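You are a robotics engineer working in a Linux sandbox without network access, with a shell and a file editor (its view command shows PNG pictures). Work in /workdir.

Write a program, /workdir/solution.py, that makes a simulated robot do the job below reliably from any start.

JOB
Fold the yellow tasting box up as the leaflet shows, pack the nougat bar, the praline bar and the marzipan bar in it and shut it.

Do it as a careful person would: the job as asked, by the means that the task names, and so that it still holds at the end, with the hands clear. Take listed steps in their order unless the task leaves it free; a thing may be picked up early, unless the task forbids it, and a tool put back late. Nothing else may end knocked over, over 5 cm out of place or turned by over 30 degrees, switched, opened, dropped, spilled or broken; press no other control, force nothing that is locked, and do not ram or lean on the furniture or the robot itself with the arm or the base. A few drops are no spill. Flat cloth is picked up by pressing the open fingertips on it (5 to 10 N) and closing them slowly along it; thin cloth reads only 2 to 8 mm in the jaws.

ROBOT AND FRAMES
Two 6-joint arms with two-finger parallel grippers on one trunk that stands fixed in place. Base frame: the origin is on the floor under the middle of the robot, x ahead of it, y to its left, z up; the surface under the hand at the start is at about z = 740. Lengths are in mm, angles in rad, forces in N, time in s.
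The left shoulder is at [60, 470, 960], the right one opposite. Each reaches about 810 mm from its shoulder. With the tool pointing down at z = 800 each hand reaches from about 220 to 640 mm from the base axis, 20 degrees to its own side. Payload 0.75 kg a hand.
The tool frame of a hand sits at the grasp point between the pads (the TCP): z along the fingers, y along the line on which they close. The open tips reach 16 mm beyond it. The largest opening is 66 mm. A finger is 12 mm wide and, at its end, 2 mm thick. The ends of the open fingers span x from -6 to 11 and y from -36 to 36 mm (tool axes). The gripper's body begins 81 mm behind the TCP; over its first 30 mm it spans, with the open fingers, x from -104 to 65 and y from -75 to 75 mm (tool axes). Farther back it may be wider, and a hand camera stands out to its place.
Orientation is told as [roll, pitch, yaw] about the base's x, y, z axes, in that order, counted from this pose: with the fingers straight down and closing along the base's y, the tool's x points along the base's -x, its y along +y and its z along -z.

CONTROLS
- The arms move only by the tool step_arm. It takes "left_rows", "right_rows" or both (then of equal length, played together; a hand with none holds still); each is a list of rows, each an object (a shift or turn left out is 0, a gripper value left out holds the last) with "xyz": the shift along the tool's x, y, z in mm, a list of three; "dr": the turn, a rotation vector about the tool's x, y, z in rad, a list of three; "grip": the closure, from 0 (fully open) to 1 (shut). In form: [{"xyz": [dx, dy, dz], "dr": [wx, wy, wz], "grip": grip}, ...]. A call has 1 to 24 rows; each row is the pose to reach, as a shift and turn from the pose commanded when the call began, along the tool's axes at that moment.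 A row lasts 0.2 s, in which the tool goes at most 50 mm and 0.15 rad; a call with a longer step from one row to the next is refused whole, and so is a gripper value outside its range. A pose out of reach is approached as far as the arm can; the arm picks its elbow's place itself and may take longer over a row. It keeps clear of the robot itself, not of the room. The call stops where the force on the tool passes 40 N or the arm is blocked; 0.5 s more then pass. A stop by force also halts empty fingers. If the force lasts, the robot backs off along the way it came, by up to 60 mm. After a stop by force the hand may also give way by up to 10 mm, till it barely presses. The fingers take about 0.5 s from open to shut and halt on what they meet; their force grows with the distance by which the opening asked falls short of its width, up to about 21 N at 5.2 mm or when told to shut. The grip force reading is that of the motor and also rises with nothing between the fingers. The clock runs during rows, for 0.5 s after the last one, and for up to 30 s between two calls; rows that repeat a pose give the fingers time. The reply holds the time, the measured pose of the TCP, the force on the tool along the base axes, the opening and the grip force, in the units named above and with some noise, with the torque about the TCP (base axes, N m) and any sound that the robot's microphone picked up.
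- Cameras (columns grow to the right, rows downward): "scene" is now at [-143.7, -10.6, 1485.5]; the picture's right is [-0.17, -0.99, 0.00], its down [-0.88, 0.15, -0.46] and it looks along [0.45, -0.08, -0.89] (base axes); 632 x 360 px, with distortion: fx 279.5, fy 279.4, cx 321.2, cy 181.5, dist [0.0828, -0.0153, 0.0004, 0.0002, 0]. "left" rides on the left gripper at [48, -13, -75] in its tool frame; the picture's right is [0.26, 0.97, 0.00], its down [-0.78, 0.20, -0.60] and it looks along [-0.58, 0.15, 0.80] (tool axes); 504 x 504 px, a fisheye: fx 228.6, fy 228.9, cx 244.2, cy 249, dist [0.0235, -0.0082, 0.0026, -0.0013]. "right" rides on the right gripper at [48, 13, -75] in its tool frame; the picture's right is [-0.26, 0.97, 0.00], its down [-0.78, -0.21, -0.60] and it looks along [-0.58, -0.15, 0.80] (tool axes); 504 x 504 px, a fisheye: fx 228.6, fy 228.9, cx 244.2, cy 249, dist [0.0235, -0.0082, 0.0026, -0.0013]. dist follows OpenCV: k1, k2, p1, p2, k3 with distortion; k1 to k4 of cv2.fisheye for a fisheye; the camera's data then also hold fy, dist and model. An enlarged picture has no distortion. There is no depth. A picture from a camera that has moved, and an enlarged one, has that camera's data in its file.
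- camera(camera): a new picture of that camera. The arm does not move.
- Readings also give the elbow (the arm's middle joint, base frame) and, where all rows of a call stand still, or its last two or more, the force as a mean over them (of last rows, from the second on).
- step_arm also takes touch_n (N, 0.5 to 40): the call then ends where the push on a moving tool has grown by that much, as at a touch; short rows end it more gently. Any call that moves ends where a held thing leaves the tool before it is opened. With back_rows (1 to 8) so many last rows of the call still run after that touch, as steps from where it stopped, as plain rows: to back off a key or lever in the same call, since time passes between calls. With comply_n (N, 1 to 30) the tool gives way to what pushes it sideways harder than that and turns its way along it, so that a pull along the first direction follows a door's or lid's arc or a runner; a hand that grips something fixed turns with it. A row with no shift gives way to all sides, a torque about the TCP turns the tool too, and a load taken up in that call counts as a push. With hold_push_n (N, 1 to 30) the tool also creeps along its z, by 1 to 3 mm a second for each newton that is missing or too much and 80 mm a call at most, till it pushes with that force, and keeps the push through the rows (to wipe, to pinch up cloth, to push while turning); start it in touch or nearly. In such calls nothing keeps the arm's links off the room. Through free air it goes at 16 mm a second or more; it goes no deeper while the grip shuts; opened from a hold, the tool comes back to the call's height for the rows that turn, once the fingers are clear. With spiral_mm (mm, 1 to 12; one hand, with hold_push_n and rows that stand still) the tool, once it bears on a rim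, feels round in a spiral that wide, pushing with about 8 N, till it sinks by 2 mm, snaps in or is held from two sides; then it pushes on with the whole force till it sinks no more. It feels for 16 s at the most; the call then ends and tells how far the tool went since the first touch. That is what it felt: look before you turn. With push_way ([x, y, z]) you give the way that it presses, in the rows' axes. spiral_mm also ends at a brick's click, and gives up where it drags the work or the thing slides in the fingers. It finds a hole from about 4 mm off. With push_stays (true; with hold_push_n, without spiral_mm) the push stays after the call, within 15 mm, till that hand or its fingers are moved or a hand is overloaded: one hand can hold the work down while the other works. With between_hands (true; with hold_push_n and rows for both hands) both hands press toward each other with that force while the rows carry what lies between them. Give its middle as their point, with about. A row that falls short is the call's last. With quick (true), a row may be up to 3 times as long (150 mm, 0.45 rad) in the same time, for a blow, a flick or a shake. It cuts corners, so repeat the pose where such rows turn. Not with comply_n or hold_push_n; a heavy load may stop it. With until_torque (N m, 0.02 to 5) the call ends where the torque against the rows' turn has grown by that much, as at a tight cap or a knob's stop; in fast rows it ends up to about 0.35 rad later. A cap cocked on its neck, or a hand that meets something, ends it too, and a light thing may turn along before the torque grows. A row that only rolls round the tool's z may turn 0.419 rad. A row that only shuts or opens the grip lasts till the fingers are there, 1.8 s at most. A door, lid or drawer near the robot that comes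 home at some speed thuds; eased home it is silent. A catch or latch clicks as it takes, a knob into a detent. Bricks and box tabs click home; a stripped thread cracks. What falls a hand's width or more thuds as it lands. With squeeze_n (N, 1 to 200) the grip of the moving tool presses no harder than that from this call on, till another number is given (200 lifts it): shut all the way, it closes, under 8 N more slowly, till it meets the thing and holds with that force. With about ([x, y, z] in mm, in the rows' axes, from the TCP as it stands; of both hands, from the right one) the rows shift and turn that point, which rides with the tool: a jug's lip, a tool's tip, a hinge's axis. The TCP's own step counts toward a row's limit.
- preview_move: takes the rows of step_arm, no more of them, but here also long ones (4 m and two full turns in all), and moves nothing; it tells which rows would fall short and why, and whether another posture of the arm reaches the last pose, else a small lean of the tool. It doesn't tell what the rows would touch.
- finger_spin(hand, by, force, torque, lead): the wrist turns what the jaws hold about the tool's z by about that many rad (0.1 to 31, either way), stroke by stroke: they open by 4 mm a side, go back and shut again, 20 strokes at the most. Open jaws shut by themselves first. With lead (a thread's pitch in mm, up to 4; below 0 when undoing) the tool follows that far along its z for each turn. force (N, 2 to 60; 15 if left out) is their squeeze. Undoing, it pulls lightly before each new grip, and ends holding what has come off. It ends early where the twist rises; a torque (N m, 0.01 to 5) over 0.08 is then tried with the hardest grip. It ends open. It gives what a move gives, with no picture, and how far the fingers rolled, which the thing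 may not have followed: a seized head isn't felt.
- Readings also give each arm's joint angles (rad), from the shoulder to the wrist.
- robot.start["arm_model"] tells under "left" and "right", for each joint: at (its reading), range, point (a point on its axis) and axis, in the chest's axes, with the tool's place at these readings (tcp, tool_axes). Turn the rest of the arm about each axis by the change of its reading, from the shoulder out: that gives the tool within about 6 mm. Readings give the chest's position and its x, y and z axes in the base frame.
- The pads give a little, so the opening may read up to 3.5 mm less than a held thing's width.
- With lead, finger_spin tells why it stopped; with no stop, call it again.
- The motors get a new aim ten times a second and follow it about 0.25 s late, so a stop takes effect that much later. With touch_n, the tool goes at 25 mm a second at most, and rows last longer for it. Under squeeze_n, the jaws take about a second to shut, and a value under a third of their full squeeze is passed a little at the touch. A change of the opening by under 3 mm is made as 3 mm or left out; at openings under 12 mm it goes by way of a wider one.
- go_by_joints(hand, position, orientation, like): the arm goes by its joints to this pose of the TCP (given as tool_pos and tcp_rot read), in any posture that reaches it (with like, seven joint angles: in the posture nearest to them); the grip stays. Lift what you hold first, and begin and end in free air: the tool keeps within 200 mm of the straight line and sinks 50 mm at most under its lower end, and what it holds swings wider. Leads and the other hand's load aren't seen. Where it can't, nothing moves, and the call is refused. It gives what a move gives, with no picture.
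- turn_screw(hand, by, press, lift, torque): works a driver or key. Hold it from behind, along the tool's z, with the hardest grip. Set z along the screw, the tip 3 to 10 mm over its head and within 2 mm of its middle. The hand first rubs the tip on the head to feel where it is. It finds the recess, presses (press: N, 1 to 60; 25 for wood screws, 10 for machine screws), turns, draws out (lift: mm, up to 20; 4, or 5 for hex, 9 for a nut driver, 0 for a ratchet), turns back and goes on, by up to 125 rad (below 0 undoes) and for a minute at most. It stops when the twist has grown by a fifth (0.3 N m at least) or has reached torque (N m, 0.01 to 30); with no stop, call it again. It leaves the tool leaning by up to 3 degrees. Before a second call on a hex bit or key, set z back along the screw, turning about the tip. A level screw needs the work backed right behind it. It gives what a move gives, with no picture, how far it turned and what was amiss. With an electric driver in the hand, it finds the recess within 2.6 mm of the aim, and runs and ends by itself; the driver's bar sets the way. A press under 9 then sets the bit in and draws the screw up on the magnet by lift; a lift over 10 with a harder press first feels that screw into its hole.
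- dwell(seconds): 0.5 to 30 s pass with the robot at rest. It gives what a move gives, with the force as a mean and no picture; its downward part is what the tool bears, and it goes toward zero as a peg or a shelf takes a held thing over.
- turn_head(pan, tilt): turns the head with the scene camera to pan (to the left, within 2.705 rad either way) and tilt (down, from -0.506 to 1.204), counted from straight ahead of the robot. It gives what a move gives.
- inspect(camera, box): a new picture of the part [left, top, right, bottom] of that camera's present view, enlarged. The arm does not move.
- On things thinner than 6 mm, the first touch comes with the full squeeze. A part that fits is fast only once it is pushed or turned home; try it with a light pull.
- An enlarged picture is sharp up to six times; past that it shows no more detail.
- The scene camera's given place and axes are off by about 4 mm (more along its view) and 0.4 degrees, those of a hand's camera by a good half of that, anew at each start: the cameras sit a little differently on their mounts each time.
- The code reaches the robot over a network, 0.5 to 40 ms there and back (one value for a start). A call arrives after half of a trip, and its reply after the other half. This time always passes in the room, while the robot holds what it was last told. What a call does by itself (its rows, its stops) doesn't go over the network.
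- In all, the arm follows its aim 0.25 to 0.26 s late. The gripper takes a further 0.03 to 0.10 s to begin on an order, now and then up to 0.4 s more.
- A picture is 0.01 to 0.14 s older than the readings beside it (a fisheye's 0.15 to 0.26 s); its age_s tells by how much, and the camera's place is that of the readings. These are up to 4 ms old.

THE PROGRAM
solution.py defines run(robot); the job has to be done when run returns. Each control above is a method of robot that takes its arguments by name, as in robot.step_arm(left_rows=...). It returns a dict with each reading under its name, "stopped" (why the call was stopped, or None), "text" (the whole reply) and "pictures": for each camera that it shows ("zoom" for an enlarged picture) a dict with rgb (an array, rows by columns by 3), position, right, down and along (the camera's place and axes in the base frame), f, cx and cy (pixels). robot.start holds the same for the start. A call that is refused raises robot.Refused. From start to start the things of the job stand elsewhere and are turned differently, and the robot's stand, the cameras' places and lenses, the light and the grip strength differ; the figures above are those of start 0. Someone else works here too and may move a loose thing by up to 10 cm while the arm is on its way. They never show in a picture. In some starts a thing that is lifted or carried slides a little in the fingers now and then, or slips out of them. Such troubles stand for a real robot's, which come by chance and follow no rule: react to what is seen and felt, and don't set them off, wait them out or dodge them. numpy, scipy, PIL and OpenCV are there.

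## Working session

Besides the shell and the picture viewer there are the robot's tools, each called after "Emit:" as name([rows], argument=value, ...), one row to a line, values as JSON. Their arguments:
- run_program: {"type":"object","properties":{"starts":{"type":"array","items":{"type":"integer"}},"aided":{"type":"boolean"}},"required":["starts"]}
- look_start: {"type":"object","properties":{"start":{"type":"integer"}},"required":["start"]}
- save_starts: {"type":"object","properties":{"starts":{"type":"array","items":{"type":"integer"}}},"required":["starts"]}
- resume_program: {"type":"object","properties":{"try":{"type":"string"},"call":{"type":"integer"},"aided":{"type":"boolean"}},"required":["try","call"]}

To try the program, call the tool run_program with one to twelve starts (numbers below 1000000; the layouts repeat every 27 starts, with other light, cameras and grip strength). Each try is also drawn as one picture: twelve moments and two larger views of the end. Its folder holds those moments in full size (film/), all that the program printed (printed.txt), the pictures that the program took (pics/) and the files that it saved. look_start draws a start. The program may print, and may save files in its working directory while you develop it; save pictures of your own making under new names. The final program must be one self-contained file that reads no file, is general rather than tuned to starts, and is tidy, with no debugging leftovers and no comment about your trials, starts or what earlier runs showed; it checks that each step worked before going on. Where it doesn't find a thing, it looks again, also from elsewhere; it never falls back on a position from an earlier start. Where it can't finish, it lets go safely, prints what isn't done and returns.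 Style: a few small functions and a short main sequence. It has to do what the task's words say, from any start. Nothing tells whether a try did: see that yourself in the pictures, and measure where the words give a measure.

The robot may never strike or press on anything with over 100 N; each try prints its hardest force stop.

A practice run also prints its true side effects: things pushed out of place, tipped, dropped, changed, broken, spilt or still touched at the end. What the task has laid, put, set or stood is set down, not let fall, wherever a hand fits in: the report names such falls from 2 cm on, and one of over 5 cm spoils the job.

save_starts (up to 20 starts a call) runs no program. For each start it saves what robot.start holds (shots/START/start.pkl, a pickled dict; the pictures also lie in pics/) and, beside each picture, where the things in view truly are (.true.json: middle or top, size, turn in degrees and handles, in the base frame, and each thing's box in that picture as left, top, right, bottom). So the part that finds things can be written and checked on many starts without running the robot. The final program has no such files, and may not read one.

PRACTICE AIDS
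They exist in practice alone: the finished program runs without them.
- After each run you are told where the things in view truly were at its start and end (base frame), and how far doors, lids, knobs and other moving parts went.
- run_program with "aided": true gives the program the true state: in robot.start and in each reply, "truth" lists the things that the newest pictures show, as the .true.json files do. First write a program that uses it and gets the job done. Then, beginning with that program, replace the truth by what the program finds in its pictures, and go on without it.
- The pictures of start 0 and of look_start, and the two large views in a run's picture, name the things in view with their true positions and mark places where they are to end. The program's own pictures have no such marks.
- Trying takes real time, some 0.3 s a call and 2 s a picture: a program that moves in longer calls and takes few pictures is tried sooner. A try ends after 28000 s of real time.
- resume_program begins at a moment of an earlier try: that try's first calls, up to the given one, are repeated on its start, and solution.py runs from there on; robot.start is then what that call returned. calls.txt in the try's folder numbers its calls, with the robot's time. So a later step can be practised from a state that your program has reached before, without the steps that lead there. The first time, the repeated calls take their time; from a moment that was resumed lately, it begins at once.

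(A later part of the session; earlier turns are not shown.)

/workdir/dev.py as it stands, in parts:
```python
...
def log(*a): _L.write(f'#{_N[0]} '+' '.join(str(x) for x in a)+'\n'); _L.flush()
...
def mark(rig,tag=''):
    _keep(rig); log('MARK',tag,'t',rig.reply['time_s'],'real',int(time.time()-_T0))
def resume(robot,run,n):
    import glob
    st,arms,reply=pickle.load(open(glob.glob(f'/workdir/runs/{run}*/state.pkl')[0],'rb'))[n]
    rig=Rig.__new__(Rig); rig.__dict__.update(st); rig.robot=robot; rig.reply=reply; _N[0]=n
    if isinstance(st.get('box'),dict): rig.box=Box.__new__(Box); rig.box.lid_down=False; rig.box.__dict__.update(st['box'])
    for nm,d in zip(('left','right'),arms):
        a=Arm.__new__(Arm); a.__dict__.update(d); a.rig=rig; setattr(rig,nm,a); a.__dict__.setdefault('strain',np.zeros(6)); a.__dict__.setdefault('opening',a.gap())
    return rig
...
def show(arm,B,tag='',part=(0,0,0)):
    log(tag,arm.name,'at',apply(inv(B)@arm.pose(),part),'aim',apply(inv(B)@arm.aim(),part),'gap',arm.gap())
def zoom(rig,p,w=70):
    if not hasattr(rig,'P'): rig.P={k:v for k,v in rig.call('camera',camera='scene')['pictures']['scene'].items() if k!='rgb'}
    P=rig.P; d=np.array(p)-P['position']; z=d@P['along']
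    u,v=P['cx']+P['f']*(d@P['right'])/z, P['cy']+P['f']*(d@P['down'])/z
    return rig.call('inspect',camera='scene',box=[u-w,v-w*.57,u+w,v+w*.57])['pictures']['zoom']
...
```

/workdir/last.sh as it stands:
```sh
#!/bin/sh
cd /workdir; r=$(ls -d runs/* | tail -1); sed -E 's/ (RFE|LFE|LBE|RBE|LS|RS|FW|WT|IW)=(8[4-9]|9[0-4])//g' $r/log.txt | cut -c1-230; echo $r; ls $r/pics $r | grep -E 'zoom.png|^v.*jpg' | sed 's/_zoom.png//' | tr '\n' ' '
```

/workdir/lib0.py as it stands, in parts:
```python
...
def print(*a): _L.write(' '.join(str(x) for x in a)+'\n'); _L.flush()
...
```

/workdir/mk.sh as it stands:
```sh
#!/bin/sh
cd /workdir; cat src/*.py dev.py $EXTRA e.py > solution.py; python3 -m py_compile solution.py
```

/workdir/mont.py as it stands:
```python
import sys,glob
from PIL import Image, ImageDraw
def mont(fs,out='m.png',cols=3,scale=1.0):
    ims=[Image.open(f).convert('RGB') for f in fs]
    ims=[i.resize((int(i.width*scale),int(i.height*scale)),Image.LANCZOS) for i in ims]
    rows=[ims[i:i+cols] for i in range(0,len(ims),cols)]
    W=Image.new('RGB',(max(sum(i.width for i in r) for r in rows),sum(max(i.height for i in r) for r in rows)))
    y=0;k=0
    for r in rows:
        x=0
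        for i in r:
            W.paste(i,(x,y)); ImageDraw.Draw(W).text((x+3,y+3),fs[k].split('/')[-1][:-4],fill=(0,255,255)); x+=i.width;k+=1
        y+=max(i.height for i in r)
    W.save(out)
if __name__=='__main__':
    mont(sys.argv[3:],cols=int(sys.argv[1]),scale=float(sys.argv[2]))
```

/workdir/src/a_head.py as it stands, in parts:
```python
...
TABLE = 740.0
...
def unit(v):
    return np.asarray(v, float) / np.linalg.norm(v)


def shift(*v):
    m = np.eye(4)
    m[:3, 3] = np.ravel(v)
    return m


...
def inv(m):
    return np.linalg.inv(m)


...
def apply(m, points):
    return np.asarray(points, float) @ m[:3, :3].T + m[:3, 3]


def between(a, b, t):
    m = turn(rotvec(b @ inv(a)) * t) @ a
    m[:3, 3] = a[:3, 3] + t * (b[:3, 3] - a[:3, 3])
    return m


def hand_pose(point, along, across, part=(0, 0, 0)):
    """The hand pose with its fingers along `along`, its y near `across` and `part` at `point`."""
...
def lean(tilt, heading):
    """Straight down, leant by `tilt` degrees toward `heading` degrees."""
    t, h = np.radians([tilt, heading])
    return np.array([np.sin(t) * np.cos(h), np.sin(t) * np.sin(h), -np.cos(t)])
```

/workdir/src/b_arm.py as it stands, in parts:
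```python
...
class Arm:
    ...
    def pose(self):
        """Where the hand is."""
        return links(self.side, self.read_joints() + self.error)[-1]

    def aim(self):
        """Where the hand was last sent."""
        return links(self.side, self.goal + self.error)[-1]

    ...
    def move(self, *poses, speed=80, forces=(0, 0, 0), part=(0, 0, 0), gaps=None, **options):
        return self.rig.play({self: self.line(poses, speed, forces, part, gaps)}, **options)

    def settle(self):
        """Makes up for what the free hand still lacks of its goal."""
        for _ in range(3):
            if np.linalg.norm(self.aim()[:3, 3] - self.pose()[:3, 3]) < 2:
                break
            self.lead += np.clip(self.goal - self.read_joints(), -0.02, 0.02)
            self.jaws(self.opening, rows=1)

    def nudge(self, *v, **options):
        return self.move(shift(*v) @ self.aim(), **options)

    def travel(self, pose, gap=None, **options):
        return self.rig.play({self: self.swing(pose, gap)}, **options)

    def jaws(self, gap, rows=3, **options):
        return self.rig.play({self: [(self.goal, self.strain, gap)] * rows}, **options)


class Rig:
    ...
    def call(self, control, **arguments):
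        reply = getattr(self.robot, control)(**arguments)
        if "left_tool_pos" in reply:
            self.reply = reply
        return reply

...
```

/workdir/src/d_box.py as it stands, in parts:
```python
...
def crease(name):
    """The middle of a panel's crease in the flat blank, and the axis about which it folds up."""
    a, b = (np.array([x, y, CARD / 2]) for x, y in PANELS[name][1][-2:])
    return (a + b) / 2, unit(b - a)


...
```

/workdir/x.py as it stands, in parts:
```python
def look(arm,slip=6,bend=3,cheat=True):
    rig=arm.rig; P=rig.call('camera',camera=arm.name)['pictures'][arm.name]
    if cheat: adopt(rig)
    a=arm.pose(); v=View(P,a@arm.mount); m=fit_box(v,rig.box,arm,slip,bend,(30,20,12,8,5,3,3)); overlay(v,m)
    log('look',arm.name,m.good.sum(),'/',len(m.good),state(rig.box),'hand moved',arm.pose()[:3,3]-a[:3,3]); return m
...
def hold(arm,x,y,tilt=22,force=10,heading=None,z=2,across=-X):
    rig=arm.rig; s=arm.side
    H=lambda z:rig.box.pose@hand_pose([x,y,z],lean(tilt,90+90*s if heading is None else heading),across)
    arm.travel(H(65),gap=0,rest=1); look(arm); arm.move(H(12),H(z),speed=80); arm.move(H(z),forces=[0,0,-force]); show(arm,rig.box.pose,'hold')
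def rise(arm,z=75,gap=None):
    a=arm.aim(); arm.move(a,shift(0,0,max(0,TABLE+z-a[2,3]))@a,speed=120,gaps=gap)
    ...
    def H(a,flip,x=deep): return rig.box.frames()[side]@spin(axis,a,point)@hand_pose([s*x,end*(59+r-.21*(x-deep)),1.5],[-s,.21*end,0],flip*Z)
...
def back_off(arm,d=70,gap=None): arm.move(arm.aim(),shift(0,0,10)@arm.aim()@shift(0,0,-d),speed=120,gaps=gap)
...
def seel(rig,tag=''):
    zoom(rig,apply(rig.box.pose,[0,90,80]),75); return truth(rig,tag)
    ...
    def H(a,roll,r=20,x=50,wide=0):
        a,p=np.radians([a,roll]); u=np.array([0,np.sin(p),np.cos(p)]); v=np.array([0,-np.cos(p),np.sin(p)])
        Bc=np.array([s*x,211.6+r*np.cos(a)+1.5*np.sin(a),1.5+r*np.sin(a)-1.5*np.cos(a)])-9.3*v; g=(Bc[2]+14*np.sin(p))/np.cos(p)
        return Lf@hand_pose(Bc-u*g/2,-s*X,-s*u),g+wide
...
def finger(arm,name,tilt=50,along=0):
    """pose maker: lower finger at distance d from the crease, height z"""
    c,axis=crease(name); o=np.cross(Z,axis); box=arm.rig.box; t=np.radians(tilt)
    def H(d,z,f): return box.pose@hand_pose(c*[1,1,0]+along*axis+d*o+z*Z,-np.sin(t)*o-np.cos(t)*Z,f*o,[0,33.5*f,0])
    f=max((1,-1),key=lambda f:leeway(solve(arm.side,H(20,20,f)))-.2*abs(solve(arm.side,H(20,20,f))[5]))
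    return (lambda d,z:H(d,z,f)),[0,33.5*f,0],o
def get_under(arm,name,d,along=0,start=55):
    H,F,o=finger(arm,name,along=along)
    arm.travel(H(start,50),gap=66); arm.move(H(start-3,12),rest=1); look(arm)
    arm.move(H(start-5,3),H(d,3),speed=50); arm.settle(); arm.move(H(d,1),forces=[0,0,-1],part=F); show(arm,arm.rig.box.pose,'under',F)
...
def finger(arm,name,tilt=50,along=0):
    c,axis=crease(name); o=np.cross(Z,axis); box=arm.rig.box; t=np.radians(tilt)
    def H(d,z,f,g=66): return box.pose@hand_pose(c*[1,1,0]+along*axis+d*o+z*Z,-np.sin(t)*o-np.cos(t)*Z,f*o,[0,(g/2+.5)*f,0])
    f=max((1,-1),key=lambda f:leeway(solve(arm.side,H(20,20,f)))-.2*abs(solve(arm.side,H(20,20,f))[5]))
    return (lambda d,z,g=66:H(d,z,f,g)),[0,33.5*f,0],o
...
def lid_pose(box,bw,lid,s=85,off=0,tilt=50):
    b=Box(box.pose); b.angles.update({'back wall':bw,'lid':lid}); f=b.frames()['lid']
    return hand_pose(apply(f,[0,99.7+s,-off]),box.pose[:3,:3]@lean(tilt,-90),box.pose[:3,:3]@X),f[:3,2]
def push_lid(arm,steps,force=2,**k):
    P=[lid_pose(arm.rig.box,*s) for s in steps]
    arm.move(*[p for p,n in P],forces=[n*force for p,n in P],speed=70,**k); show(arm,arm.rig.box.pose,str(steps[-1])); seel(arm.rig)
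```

View /workdir/m.png

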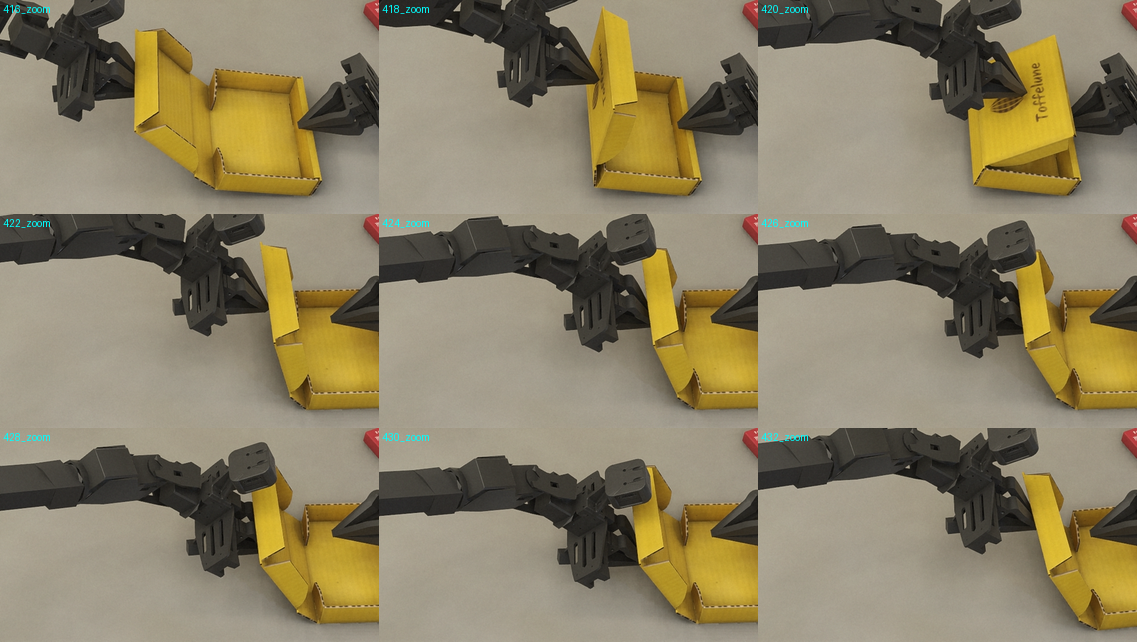

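```bash
cd /workdir
cat >> x.py <<'E'
def block(arm):
    rig=arm.rig; H=lambda y,z:rig.box.pose@hand_pose([0,y,z],lean(45,90),-X)
    arm.travel(H(-110,70),gap=66,rest=1); look(arm,8); arm.move(H(-80,12),H(-66,12)); arm.settle(); show(arm,rig.box.pose,'block')
E
cat > e.py <<'E'
def experiment(robot):
    rig=resume(robot,'052',364); L,R=rig.left,rig.right; box=rig.box
    push_lid(L,[(80,30),(60,20),(45,10,85,15)],0); back_off(R,50); seel(rig,'holder off'); mark(rig); block(R)
    L.move(lid_pose(box,45,19,100,70)[0],rest=1); look(L); mark(rig)
    for steps in ([(50,20,100),(65,25,96)],[(80,35,92),(90,48,88)],[(90,60),(90,70)],[(90,80)],[(90,90)]): push_lid(L,steps,2)
    push_lid(L,[(90,90)],8,rest=3); mark(rig); push_lid(L,[(90,90,85,40)],0); mark(rig)
E
EXTRA="x.py" ./mk.sh
```

```text
(no output)
```

Emit:
resume_program(try="052_start9", call=364, aided=true)

```text
start 9: the program ran to its end; ended at 660 s after 15 calls; force stops 1, the hardest at 40 N; side effects: tasting back is still touched; tasting front is still touched; tasting lid is still touched; picture: runs/053_start9/film.png
truly, at the start (base frame, mm): yellow tasting box middle [389.0, -120.0, 741.0], turned -88.0 degrees; nougat bar middle [434.0, -333.0, 750.0], turned 38.0 degrees; yellow tasting box inside top [391.0, -120.0, 743.0], turned -88.0 degrees; praline bar middle [618.0, -309.0, 750.0], turned 114.0 degrees; marzipan bar middle [544.0, 343.0, 750.0], turned -80.0 degrees; yellow tasting box left front ear middle [305.0, -23.0, 741.0], turned to 0.0 degrees (shut 90.0, open 0.0); yellow tasting box right side middle [393.0, -220.0, 741.0], turned to 0.0 degrees (shut 90.0, open 0.0); yellow tasting box left side middle [386.0, -20.0, 741.0], turned to 0.0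 degrees (shut 90.0, open 0.0); yellow tasting box right back ear middle [472.0, -217.0, 741.0], turned to 0.0 degrees (shut 90.0, open 0.0); yellow tasting box right front ear middle [312.0, -222.0, 741.0], turned to 0.0 degrees (shut 90.0, open 0.0); yellow tasting box wall top middle [287.0, -123.0, 741.0], turned to -0.0 degrees (shut 90.0, open 0.0); yellow tasting box front wall middle [309.0, -123.0, 741.0], turned to -0.0 degrees (shut 90.0, open 0.0); yellow tasting box inner wall middle [266.0, -124.0, 741.0], turned to -0.0 degrees (shut 90.0, open 0.0); yellow tasting box right lid wing middle [550.0, -205.0, 741.0], turned to 0.0 degrees (shut 90.0, open 0.0); yellow tasting box left back ear middle [465.0, -17.0, 741.0], turned to 0.0 degrees (shut 90.0, open 0.0); yellow tasting box back wall middle [470.0, -117.0, 741.0], turned to -0.0 degrees (shut 90.0, open 0.0)
truly, at the end (base frame, mm): yellow tasting box middle [404.0, -120.0, 802.0], turned 0.0 degrees; nougat bar middle [434.0, -333.0, 750.0], turned 38.0 degrees; yellow tasting box inside top [404.0, -121.0, 804.0], turned 0.0 degrees; praline bar middle [618.0, -309.0, 750.0], turned 114.0 degrees; marzipan bar middle [544.0, 343.0, 750.0], turned -80.0 degrees; yellow tasting box wall top middle [403.0, -180.0, 768.0], turned to 93.1 degrees (shut 90.0, open 0.0); yellow tasting box back wall middle [404.0, -109.0, 865.0], turned to 91.1 degrees (shut 90.0, open 0.0); yellow tasting box front wall middle [403.0, -165.0, 756.0], turned to 90.7 degrees (shut 90.0, open 0.0); yellow tasting box inner wall middle [403.0, -162.0, 763.0], turned to 85.7 degrees (shut 90.0, open 0.0); yellow tasting box left back ear middle [344.0, -112.0, 860.0], turned to 100.0 degrees (shut 90.0, open 0.0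); yellow tasting box lid middle [405.0, -168.0, 910.0], turned to -14.0 degrees (shut 90.0, open 0.0); yellow tasting box right back ear middle [465.0, -111.0, 858.0], turned to 100.1 degrees (shut 90.0, open 0.0); yellow tasting box left lid wing middle [331.0, -179.0, 903.0], turned to 100.6 degrees (shut 90.0, open 0.0); yellow tasting box right side middle [485.0, -137.0, 810.0], turned to 89.6 degrees (shut 90.0, open 0.0); yellow tasting box right lid wing middle [481.0, -178.0, 900.0], turned to 94.9 degrees (shut 90.0, open 0.0); yellow tasting box left side middle [322.0, -137.0, 812.0], turned to 89.6 degrees (shut 90.0, open 0.0)
truly, parts that move: yellow tasting box left front ear turns from 90 (shut) to 0 (open) degrees: 0 at the start, 0 to 89.5 on the way, 89.5 at the end; yellow tasting box right side turns from 90 (shut) to 0 (open) degrees: 0 at the start, 0 to 89.8 on the way, 89.6 at the end; yellow tasting box left side turns from 90 (shut) to 0 (open) degrees: 0 at the start, 0 to 89.8 on the way, 89.6 at the end; yellow tasting box right back ear turns from 90 (shut) to 0 (open) degrees: 0 at the start, 0 to 100.1 on the way, 100.1 at the end; yellow tasting box right front ear turns from 90 (shut) to 0 (open) degrees: 0 at the start, 0 to 0 on the way, 0 at the end; yellow tasting box wall top turns from 90 (shut) to 0 (open) degrees: -0 at the start, -0 to 95.4 on the way, 93.1 at the end; yellow tasting box front wall turns from 90 (shut) to 0 (open) degrees: -0 at the start, -0 to 90.8 on the way, 90.7 at the end; yellow tasting box inner wall turns from 90 (shut) to 0 (open) degrees: -0 at the start, -0 to 95.3 on the way, 85.7 at the end
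```

```bash
cd /workdir && ./last.sh; r=$(ls -d runs/* | tail -1); python3 mont.py 3 0.6 $(ls $r/pics/*zoom.png | tail -9)
```

```text
#365 (45, 10, 85, 15) left at [ -1.3 152.   89.9] aim [  0.  150.8  88.7] gap 0.0
#366   TRUE  393,-98,2 tilt 13 WT=95 lid=19 flap=102 RLW=95 BW=44 LLW=101
#368   TRUE holder off 393,-99,3 flap=102 lid=17 WT=95 RLW=95 LLW=101 BW=39
#368 MARK  t 642.0 real 45
#371   TRUE  393,-99,3 flap=102 lid=17 WT=95 RLW=95 LLW=101 BW=39
#371 look right 244 / 373 399,-97,1 WT=95 BW=39 lid=17 flap=103 RLW=92 LLW=101 hand moved [ 0.2  0.6 -0.6]
#372 block right at [  1.5 -65.9  12.6] aim [  0. -66.  12.] gap 65.8
#374   TRUE  393,-97,2 flap=102 lid=17 RLW=95 LLW=101 BW=39
#374 look left 64 / 194 397,-97,2 BW=39 lid=17 flap=102 RLW=95 LLW=101 hand moved [ 5.  -0.9  6.3]
#374 MARK  t 653.4 real 56
#375 (65, 25, 96) left at [ -7.9  72.4 135.2] aim [  0.   79.1 132.1] gap 0.0
#376   TRUE  392,-95,2 tilt 26 lid=18 flap=102 LLW=101 BW=48 RLW=95
#377 (90, 48, 88) left at [  4.9  -4.6 124.5] aim [ 0.  -2.9 99.7] gap 0.0
#378   TRUE  404,-116,0 tilt 54 BW=91 LBE=96 lid=-11 RBE=96 LLW=101 flap=153 RLW=95
#379 EXC [('experiment', 811), ('push_lid', 803), ('move', 227), ('play', 284)] Trouble('a move fell short: stopped in row 4 (left hand): the force on the tool passed its limit at 40 N (the readings are from after the stop); the c
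runs/053_start9
v371.jpg v374.jpg 422 424 426 434 436 
```

View /workdir/m.png

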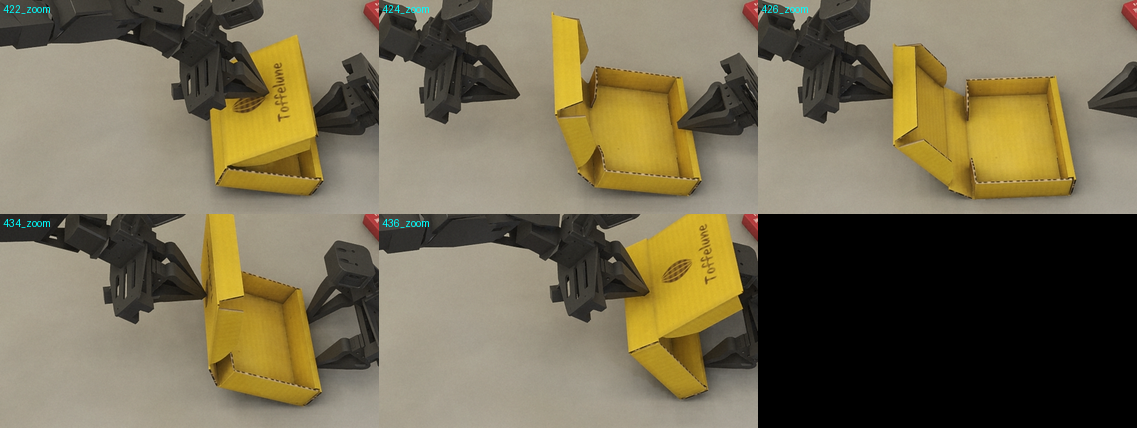

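```bash
cd /workdir
cat > e.py <<'E'
def experiment(robot):
    rig=resume(robot,'052',358); L,R=rig.left,rig.right; box=rig.box; Rm=box.pose[:3,:3]
    R.move(R.aim(),forces=Rm@[0,4,-14],rest=1); show(R,box.pose); seel(rig)
    for steps in ([(30,0),(45,5),(60,10),(75,15)],[(88,30),(90,48)],[(90,60),(90,70)],[(90,78)]): push_lid(L,steps); show(R,box.pose)
    mark(rig); back_off(R,50); seel(rig,'holder off')
    for steps in ([(90,90)],): push_lid(L,steps,3)
    push_lid(L,[(90,90)],8,rest=3); mark(rig); push_lid(L,[(90,90,85,40)],0); mark(rig)
E
EXTRA="x.py" ./mk.sh
```

```text
(no output)
```

Emit:
resume_program(try="052_start9", call=358, aided=true)

```text
start 9: the program ran to its end; ended at 644 s after 18 calls; force stops 0; side effects: tasting lid is still touched; picture: runs/054_start9/film.png
truly, at the start (base frame, mm): yellow tasting box middle [389.0, -120.0, 741.0], turned -88.0 degrees; nougat bar middle [434.0, -333.0, 750.0], turned 38.0 degrees; yellow tasting box inside top [391.0, -120.0, 743.0], turned -88.0 degrees; praline bar middle [618.0, -309.0, 750.0], turned 114.0 degrees; marzipan bar middle [544.0, 343.0, 750.0], turned -80.0 degrees; yellow tasting box left front ear middle [305.0, -23.0, 741.0], turned to 0.0 degrees (shut 90.0, open 0.0); yellow tasting box right side middle [393.0, -220.0, 741.0], turned to 0.0 degrees (shut 90.0, open 0.0); yellow tasting box left side middle [386.0, -20.0, 741.0], turned to 0.0 degrees (shut 90.0, open 0.0); yellow tasting box right back ear middle [472.0, -217.0, 741.0], turned to 0.0 degrees (shut 90.0, open 0.0); yellow tasting box right front ear middle [312.0, -222.0, 741.0], turned to 0.0 degrees (shut 90.0, open 0.0); yellow tasting box wall top middle [287.0, -123.0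, 741.0], turned to -0.0 degrees (shut 90.0, open 0.0); yellow tasting box front wall middle [309.0, -123.0, 741.0], turned to -0.0 degrees (shut 90.0, open 0.0); yellow tasting box inner wall middle [266.0, -124.0, 741.0], turned to -0.0 degrees (shut 90.0, open 0.0); yellow tasting box right lid wing middle [550.0, -205.0, 741.0], turned to 0.0 degrees (shut 90.0, open 0.0); yellow tasting box left back ear middle [465.0, -17.0, 741.0], turned to 0.0 degrees (shut 90.0, open 0.0); yellow tasting box back wall middle [470.0, -117.0, 741.0], turned to -0.0 degrees (shut 90.0, open 0.0)
truly, at the end (base frame, mm): yellow tasting box middle [397.0, -132.0, 741.0], turned 5.0 degrees; nougat bar middle [434.0, -333.0, 750.0], turned 38.0 degrees; yellow tasting box inside top [397.0, -130.0, 743.0], turned 5.0 degrees; praline bar middle [618.0, -309.0, 750.0], turned 114.0 degrees; yellow tasting box lid middle [395.0, -106.0, 812.0], turned to 67.0 degrees (shut 90.0, open 0.0); yellow tasting box lid flap middle [400.0, -156.0, 834.0], turned to 101.2 degrees (shut 90.0, open 0.0); yellow tasting box wall top middle [403.0, -190.0, 778.0], turned to 92.9 degrees (shut 90.0, open 0.0); yellow tasting box front wall middle [403.0, -193.0, 760.0], turned to 89.2 degrees (shut 90.0, open 0.0); yellow tasting box inner wall middle [403.0, -186.0, 760.0], turned to 85.9 degrees (shut 90.0, open 0.0); yellow tasting box right lid wing middle [472.0, -109.0, 803.0], turned to 94.9 degrees (shut 90.0, open 0.0); yellow tasting box left front ear middle [344.0, -195.0, 760.0], turned to 89.4 degrees (shut 90.0, open 0.0); yellow tasting box left lid wing middle [322.0, -123.0, 803.0], turned to 100.6 degrees (shut 90.0, open 0.0); yellow tasting box back wall middle [391.0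, -66.0, 760.0], turned to 75.4 degrees (shut 90.0, open 0.0); yellow tasting box right back ear middle [452.0, -68.0, 760.0], turned to 88.3 degrees (shut 90.0, open 0.0); yellow tasting box left back ear middle [332.0, -79.0, 760.0], turned to 88.3 degrees (shut 90.0, open 0.0); yellow tasting box right side middle [479.0, -124.0, 760.0], turned to 89.7 degrees (shut 90.0, open 0.0)
truly, parts that move: yellow tasting box left front ear turns from 90 (shut) to 0 (open) degrees: 0 at the start, 0 to 90.1 on the way, 89.4 at the end; yellow tasting box right side turns from 90 (shut) to 0 (open) degrees: 0 at the start, 0 to 89.7 on the way, 89.7 at the end; yellow tasting box left side turns from 90 (shut) to 0 (open) degrees: 0 at the start, 0 to 89.7 on the way, 89.7 at the end; yellow tasting box right back ear turns from 90 (shut) to 0 (open) degrees: 0 at the start, 0 to 88.3 on the way, 88.3 at the end; yellow tasting box right front ear turns from 90 (shut) to 0 (open) degrees: 0 at the start, 0 to 0 on the way, 0 at the end; yellow tasting box wall top turns from 90 (shut) to 0 (open) degrees: -0 at the start, -0 to 94.8 on the way, 92.9 at the end; yellow tasting box front wall turns from 90 (shut) to 0 (open) degrees: -0 at the start, -0 to 89.9 on the way, 89.2 at the end; yellow tasting box inner wall turns from 90 (shut) to 0 (open) degrees: -0 at the start, -0 to 95.3 on the way, 85.9 at the end
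```

```bash
cd /workdir && ./last.sh; r=$(ls -d runs/* | tail -1); python3 mont.py 3 0.6 $(ls $r/pics/*zoom.png | tail -9)
```

```text
#359  right at [ -8.7 -45.   37.4] aim [ -1.7 -45.2  42. ] gap 0.0
#360   TRUE  387,-97,3 WT=95 flap=102 RLW=95 LLW=101 BW=22
#361 (75, 15) left at [ -8.9  66.  126.9] aim [  0.   72.9 123.4] gap 0.0
#362   TRUE  387,-97,3 WT=95 flap=102 lid=9 RLW=95 LLW=101 BW=85
#362  right at [ -8.8 -45.   37.4] aim [ -1.7 -45.2  42. ] gap 0.0
#363 (90, 48) left at [-5.  -3.  97.7] aim [-0.  -0.7 97.7] gap 0.0
#364   TRUE  387,-97,3 WT=95 flap=102 lid=46 RLW=95 LLW=101 BW=91
#364  right at [ -8.8 -44.9  37.4] aim [ -1.7 -45.2  42. ] gap 0.0
#365 (90, 70) left at [ -4.8 -19.9  69.9] aim [  0.  -17.9  70.2] gap 0.0
#366   TRUE  387,-97,3 WT=95 flap=102 lid=67 RLW=95 LLW=101 BW=91
#366  right at [ -8.8 -44.9  37.4] aim [ -1.7 -45.2  42. ] gap 0.0
#367 (90, 78) left at [ -3.5 -23.4  67.1] aim [ -0.  -21.3  58.8] gap 0.0
#368   TRUE  387,-97,3 WT=95 flap=102 lid=70 RLW=95 LLW=101 BW=91
#368  right at [ -8.7 -45.   37.3] aim [ -1.7 -45.2  42. ] gap 0.0
#368 MARK  t 639.0 real 40
#370   TRUE holder off 391,-100,5 lid=73 flap=101 RLW=95 LLW=101 BW=91
#371 (90, 90) left at [ -1.9 -21.8  36.7] aim [ -0.  -23.5  41.2] gap 0.0
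#372   TRUE  391,-100,5 lid=90 flap=101 RLW=95 BW=91 LLW=101
#373 (90, 90) left at [ -3.6 -19.2  32.2] aim [ -0.  -23.5  41.2] gap 0.0
#374   TRUE  391,-100,5 lid=93 flap=101 BW=91 RLW=95 LLW=101
#374 MARK  t 642.8 real 47
#375 (90, 90, 85, 40) left at [ -1.5 -23.8  82.1] aim [ -0.  -23.5  81.2] gap 0.0
#376   TRUE  397,-132,5 lid=67 flap=101 RLW=95 LLW=101 BW=75
#376 MARK  t 644.4 real 50
runs/054_start9
417 419 422 424 426 428 430 432 434 
```

View /workdir/m.png

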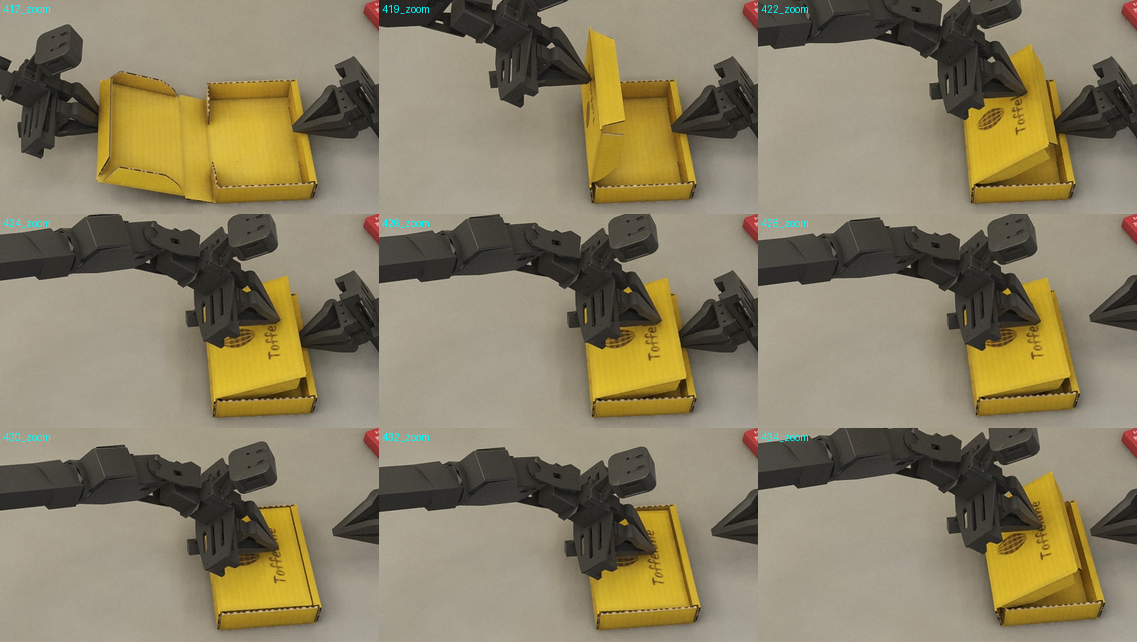

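```bash
cd /workdir
cat > e.py <<'E'
def experiment(robot):
    rig=resume(robot,'054',374); L,R=rig.left,rig.right; box=rig.box; Rm=box.pose[:3,:3]
    rig.call('inspect',camera='scene',box=[230,0,420,110])
    for f in (14,20): push_lid(L,[(90,90)],f,rest=3)
    rig.call('dwell',seconds=30); seel(rig)
    for off in (0,10,20,40,60,80): push_lid(L,[(90,90,85,off)],0,rest=2)
    L.nudge(0,100,60); seel(rig); mark(rig)
E
EXTRA="x.py" ./mk.sh
```

```text
(no output)
```

Emit:
resume_program(try="054_start9", call=374, aided=true)

```text
start 9: the program ran to its end; ended at 686 s after 21 calls; force stops 0; side effects: none; picture: runs/055_start9/film.png
truly, at the start (base frame, mm): yellow tasting box middle [389.0, -120.0, 741.0], turned -88.0 degrees; nougat bar middle [434.0, -333.0, 750.0], turned 38.0 degrees; yellow tasting box inside top [391.0, -120.0, 743.0], turned -88.0 degrees; praline bar middle [618.0, -309.0, 750.0], turned 114.0 degrees; marzipan bar middle [544.0, 343.0, 750.0], turned -80.0 degrees; yellow tasting box left front ear middle [305.0, -23.0, 741.0], turned to 0.0 degrees (shut 90.0, open 0.0); yellow tasting box right side middle [393.0, -220.0, 741.0], turned to 0.0 degrees (shut 90.0, open 0.0); yellow tasting box left side middle [386.0, -20.0, 741.0], turned to 0.0 degrees (shut 90.0, open 0.0); yellow tasting box right back ear middle [472.0, -217.0, 741.0], turned to 0.0 degrees (shut 90.0, open 0.0); yellow tasting box right front ear middle [312.0, -222.0, 741.0], turned to 0.0 degrees (shut 90.0, open 0.0); yellow tasting box wall top middle [287.0, -123.0, 741.0], turned to -0.0 degrees (shut 90.0, open 0.0); yellow tasting box front wall middle [309.0, -123.0, 741.0], turned to -0.0 degrees (shut 90.0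, open 0.0); yellow tasting box inner wall middle [266.0, -124.0, 741.0], turned to -0.0 degrees (shut 90.0, open 0.0); yellow tasting box right lid wing middle [550.0, -205.0, 741.0], turned to 0.0 degrees (shut 90.0, open 0.0); yellow tasting box left back ear middle [465.0, -17.0, 741.0], turned to 0.0 degrees (shut 90.0, open 0.0); yellow tasting box back wall middle [470.0, -117.0, 741.0], turned to -0.0 degrees (shut 90.0, open 0.0)
truly, at the end (base frame, mm): yellow tasting box middle [395.0, -145.0, 741.0], turned 2.0 degrees; nougat bar middle [434.0, -333.0, 750.0], turned 38.0 degrees; yellow tasting box inside top [394.0, -143.0, 743.0], turned 2.0 degrees; praline bar middle [618.0, -309.0, 750.0], turned 114.0 degrees; marzipan bar middle [544.0, 343.0, 750.0], turned -80.0 degrees; yellow tasting box wall top middle [397.0, -204.0, 778.0], turned to 92.9 degrees (shut 90.0, open 0.0); yellow tasting box front wall middle [397.0, -207.0, 760.0], turned to 89.2 degrees (shut 90.0, open 0.0); yellow tasting box inner wall middle [396.0, -200.0, 760.0], turned to 86.0 degrees (shut 90.0, open 0.0); yellow tasting box lid flap middle [393.0, -113.0, 869.0], turned to 101.6 degrees (shut 90.0, open 0.0); yellow tasting box left side middle [313.0, -148.0, 760.0], turned to 89.7 degrees (shut 90.0, open 0.0); yellow tasting box right side middle [476.0, -142.0, 760.0], turned to 89.7 degrees (shut 90.0, open 0.0); yellow tasting box lid middle [392.0, -81.0, 824.0], turned to 58.1 degrees (shut 90.0, open 0.0); yellow tasting box left lid wing middle [318.0, -97.0, 821.0], turned to 100.0 degrees (shut 90.0, open 0.0); yellow tasting box right lid wing middle [468.0, -92.0, 821.0], turned to 94.9 degrees (shut 90.0, open 0.0); yellow tasting box right back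 ear middle [453.0, -84.0, 760.0], turned to 87.9 degrees (shut 90.0, open 0.0); yellow tasting box left back ear middle [332.0, -88.0, 760.0], turned to 86.6 degrees (shut 90.0, open 0.0)
truly, parts that move: yellow tasting box left front ear turns from 90 (shut) to 0 (open) degrees: 0 at the start, 0 to 0 on the way, 0 at the end; yellow tasting box right side turns from 90 (shut) to 0 (open) degrees: 0 at the start, 0 to 89.7 on the way, 89.7 at the end; yellow tasting box left side turns from 90 (shut) to 0 (open) degrees: 0 at the start, 0 to 89.7 on the way, 89.7 at the end; yellow tasting box right back ear turns from 90 (shut) to 0 (open) degrees: 0 at the start, 0 to 91.8 on the way, 87.9 at the end; yellow tasting box right front ear turns from 90 (shut) to 0 (open) degrees: 0 at the start, 0 to 0 on the way, 0 at the end; yellow tasting box wall top turns from 90 (shut) to 0 (open) degrees: -0 at the start, -0 to 94.8 on the way, 92.9 at the end; yellow tasting box front wall turns from 90 (shut) to 0 (open) degrees: -0 at the start, -0 to 89.9 on the way, 89.2 at the end; yellow tasting box inner wall turns from 90 (shut) to 0 (open) degrees: -0 at the start, -0 to 86 on the way, 86 at the end
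```

```bash
cd /workdir && ./last.sh; r=$(ls -d runs/* | tail -1); python3 mont.py 2 0.9 $(ls $r/pics/*zoom.png | tail -11 | sed -n '1p;3p;7p;11p')
```

```text
#376 (90, 90) left at [ -3.8 -15.6  32. ] aim [ -0.  -23.5  41.2] gap 0.0
#377   TRUE  391,-100,5 lid=93 flap=102 BW=91 RLW=95 LLW=101
#378 (90, 90) left at [ -2.5 -13.   32.1] aim [ -0.  -23.5  41.2] gap 0.0
#379   TRUE  391,-100,5 lid=93 flap=102 BW=91 RLW=95 LLW=101
#381   TRUE  391,-100,5 lid=96 flap=108 BW=88 RLW=95 LLW=101
#382 (90, 90, 85, 0) left at [  1.6 -29.7  54.7] aim [ -0.  -23.5  41.2] gap 0.0
#383   TRUE  393,-107,4 lid=84 flap=102 RLW=95 LLW=101 BW=84
#384 (90, 90, 85, 10) left at [ -1.2 -24.5  48.3] aim [  0.  -23.5  51.2] gap 0.0
#385   TRUE  393,-106,4 lid=87 flap=102 RLW=95 BW=85 LLW=100
#386 (90, 90, 85, 20) left at [ -1.8 -24.3  57.5] aim [ -0.  -23.5  61.2] gap 0.0
#387   TRUE  393,-109,4 lid=82 flap=102 RLW=95 LLW=100 BW=83
#388 (90, 90, 85, 40) left at [ -2.1 -24.1  77.5] aim [  0.  -23.5  81.2] gap 0.0
#389   TRUE  393,-120,4 lid=71 flap=102 RLW=95 LLW=100 BW=79
#390 (90, 90, 85, 60) left at [ -2.  -24.1  98. ] aim [ -0.  -23.5 101.2] gap 0.0
#391   TRUE  394,-137,3 flap=102 lid=64 RLW=95 LLW=100 BW=69
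#392 (90, 90, 85, 80) left at [ -2.7 -24.2 117.1] aim [ -0.  -23.5 121.2] gap 0.0
#393   TRUE  394,-145,2 flap=102 lid=64 RLW=95 LLW=100 BW=60
#395   TRUE  395,-145,2 flap=102 lid=58 LLW=100 RLW=95
#395 MARK  t 686.3 real 94
runs/055_start9
433 434 436 438 441 443 445 447 449 451 453 455 
```

View /workdir/m.png

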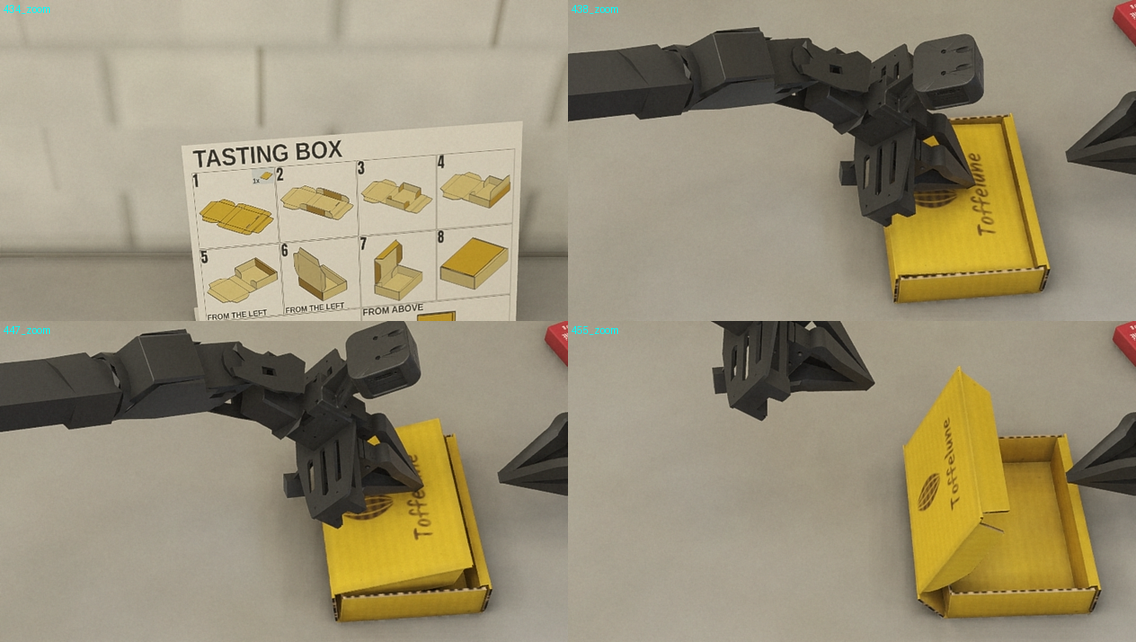

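```bash
cd /workdir && ls runs/00[12]*/pics; python3 - <<'E'
from PIL import Image
import glob
for f in sorted(glob.glob('runs/00[12]*/pics/*zoom.png')): print(f,Image.open(f).size)
E
python3 mont.py 3 0.7 $(ls runs/00[12]*/pics/*zoom.png | head -12)
```

```text
000_left.json
000_left.png
000_right.json
000_right.png
000_scene.json
000_scene.png
001_zoom.json
001_zoom.png
002_zoom.json
002_zoom.png
003_zoom.json
003_zoom.png
004_zoom.json
004_zoom.png
005_zoom.json
005_zoom.png
006_zoom.json
006_zoom.png
007_zoom.json
007_zoom.png
008_zoom.json
008_zoom.png
009_zoom.json
009_zoom.png
runs/002_start0/pics/001_zoom.png (504, 504)
runs/002_start0/pics/002_zoom.png (504, 504)
runs/002_start0/pics/003_zoom.png (504, 504)
runs/002_start0/pics/004_zoom.png (504, 504)
runs/002_start0/pics/005_zoom.png (504, 504)
runs/002_start0/pics/006_zoom.png (504, 504)
runs/002_start0/pics/007_zoom.png (504, 504)
runs/002_start0/pics/008_zoom.png (504, 504)
runs/002_start0/pics/009_zoom.png (632, 357)
```

View /workdir/m.png

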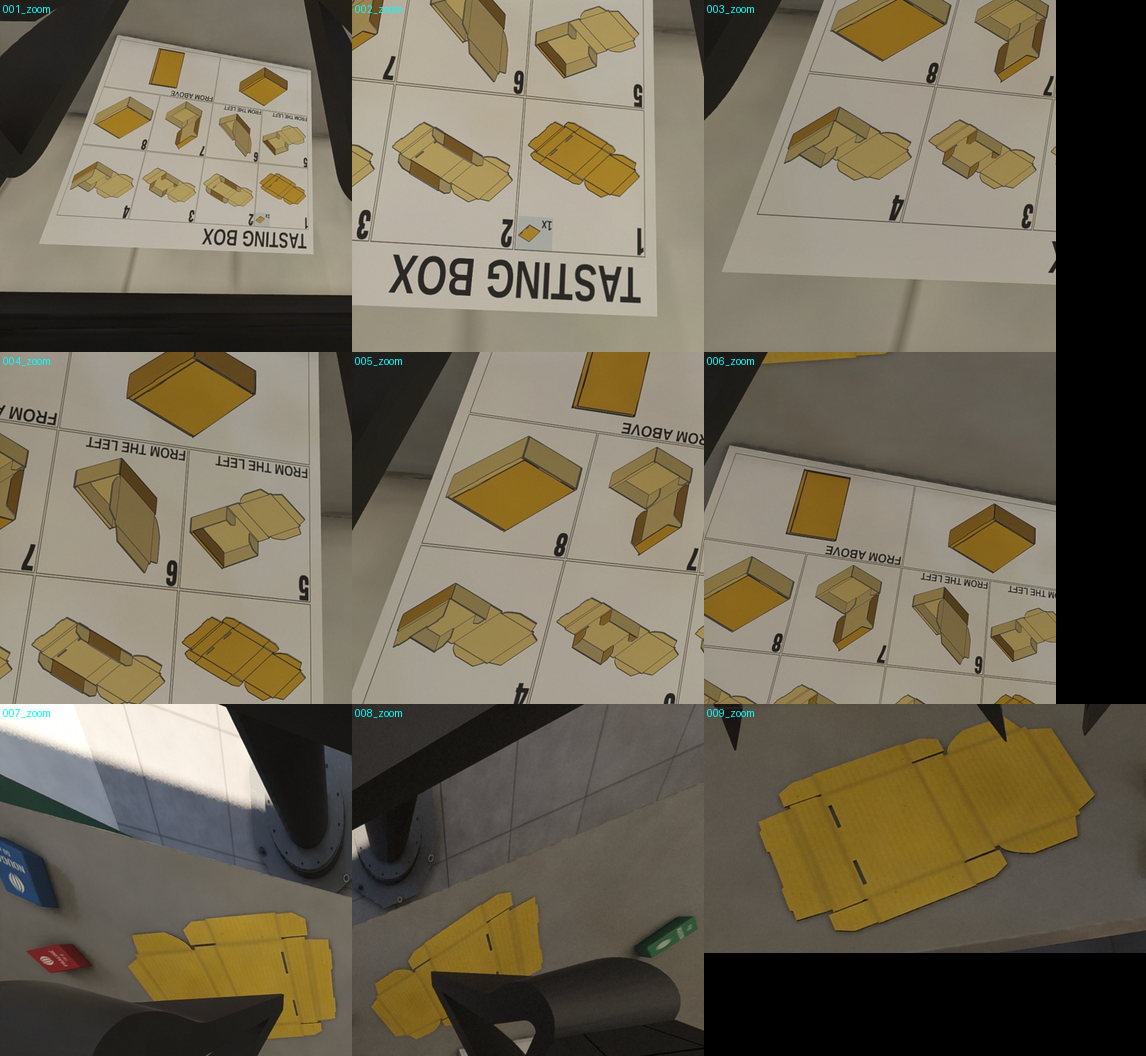

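```bash
cd /workdir
cat >> x.py <<'E'
def sweep(arm,name,r,top,along=0,wait=6,g=24,k=1):
    rig=arm.rig; H,F,o=finger(arm,name,along=along); look(arm,10); R=rig.box.pose[:3,:3]; c=crease(name)[0]
    F=np.array(F)*(g+1)/67
    P=lambda a:H(r*np.cos(a)+1.5*np.sin(a),1.5+r*np.sin(a)-1.5*np.cos(a),g)
    def go(an): arm.move(*[P(a) for a in an],forces=[R@(-o*np.sin(a)+Z*np.cos(a))*(1.5+a)*k for a in an],part=F,speed=60)
    def now():
        p=apply(inv(rig.box.pose)@arm.pose(),F)-c; return np.degrees(np.arctan2(p[2],p@o)+1.5/np.hypot(p[2],p@o))
    arm.move(H(r,3,g),gaps=g,rest=2); a=min(95,top-25); go(np.radians(np.linspace(30,a,4)))
    for _ in range(6):
        log('sweep',a,now())
        if now()>top-3: break
        a+=0.7*(top-now()); go(np.radians([a]))
    rig.call('dwell',seconds=wait); seel(rig,'over')
    arm.move(H(-2,28,g),H(10,42,g),H(40,60,g)); seel(rig,'free')
def hold_top(arm,force=14,y=-46):
    rig=arm.rig; H=lambda y,z:rig.box.pose@hand_pose([0,y,z],lean(62,90),-Y); R=rig.box.pose[:3,:3]
    arm.travel(H(-75,85),gap=0,rest=1); look(arm); arm.move(H(y,52),H(y,42)); arm.settle(); arm.move(H(y,42),forces=R@[0,4,-force]); show(arm,rig.box.pose,'top')
def turn_p2(rig,B1):
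    L,R,box=rig.left,rig.right,rig.box
    L.travel(box.pose@hand_pose([-260,100,120],lean(35,0),-X)); G=hand_pose([0,-58,17],-Z,-Y)
    R.travel(box.pose@shift(0,0,70)@G,gap=36,rest=1); look(R); R.move(box.pose@G); R.jaws(0,squeeze_n=8); R.jaws(0)
    B0=box.pose; R.move(*[between(B0,B1,t)@shift(0,0,1)@G for t in(.25,.5,.75,1)],speed=70); box.pose=B1; R.jaws(30,squeeze_n=200); rise(R,90); seel(rig,'turned'); mark(rig)
E
cat > e.py <<'E'
def experiment(robot):
    rig=resume(robot,'048',271); L,R=rig.left,rig.right; box=rig.box
    H,F,o=finger(L,'left lid wing'); L.move(H(12,3)); L.settle(); L.move(H(12,1),forces=[0,0,-1],part=F)
    back_off(R); hold(R,-15,156,35,14,heading=150,across=-unit([.87,-.5,0])); box.lid_down=True; sweep(L,'left lid wing',18,130); mark(rig)
    back_off(R); box.lid_down=False; get_under(R,'right lid wing',12); hold(L,20,156,35,14,heading=30,across=-unit([.87,.5,0])); box.lid_down=True; sweep(R,'right lid wing',18,130)
    back_off(L); box.lid_down=False; mark(rig); turn_p2(rig,shift(400,-80,TABLE))
    get_under(L,'lid flap',12); hold(R,0,162,35,14,heading=90,across=-Y); box.lid_down=True; sweep(L,'lid flap',19,140,k=1.3); back_off(R); box.lid_down=False; seel(rig,'released'); mark(rig)
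    rise(R,100); hold_top(R,14,-54)
    H=lambda y,z:box.pose@hand_pose([0,y,z],lean(50,-90),X)
    L.travel(H(260,60),gap=0); L.move(H(240,25),H(195,18)); mark(rig)
    for steps in ([(30,0),(45,5),(60,10),(75,15)],[(88,30),(90,40)],[(90,50)],[(90,60)]): push_lid(L,steps); mark(rig)
E
EXTRA="x.py" ./mk.sh
```

```text
(no output)
```

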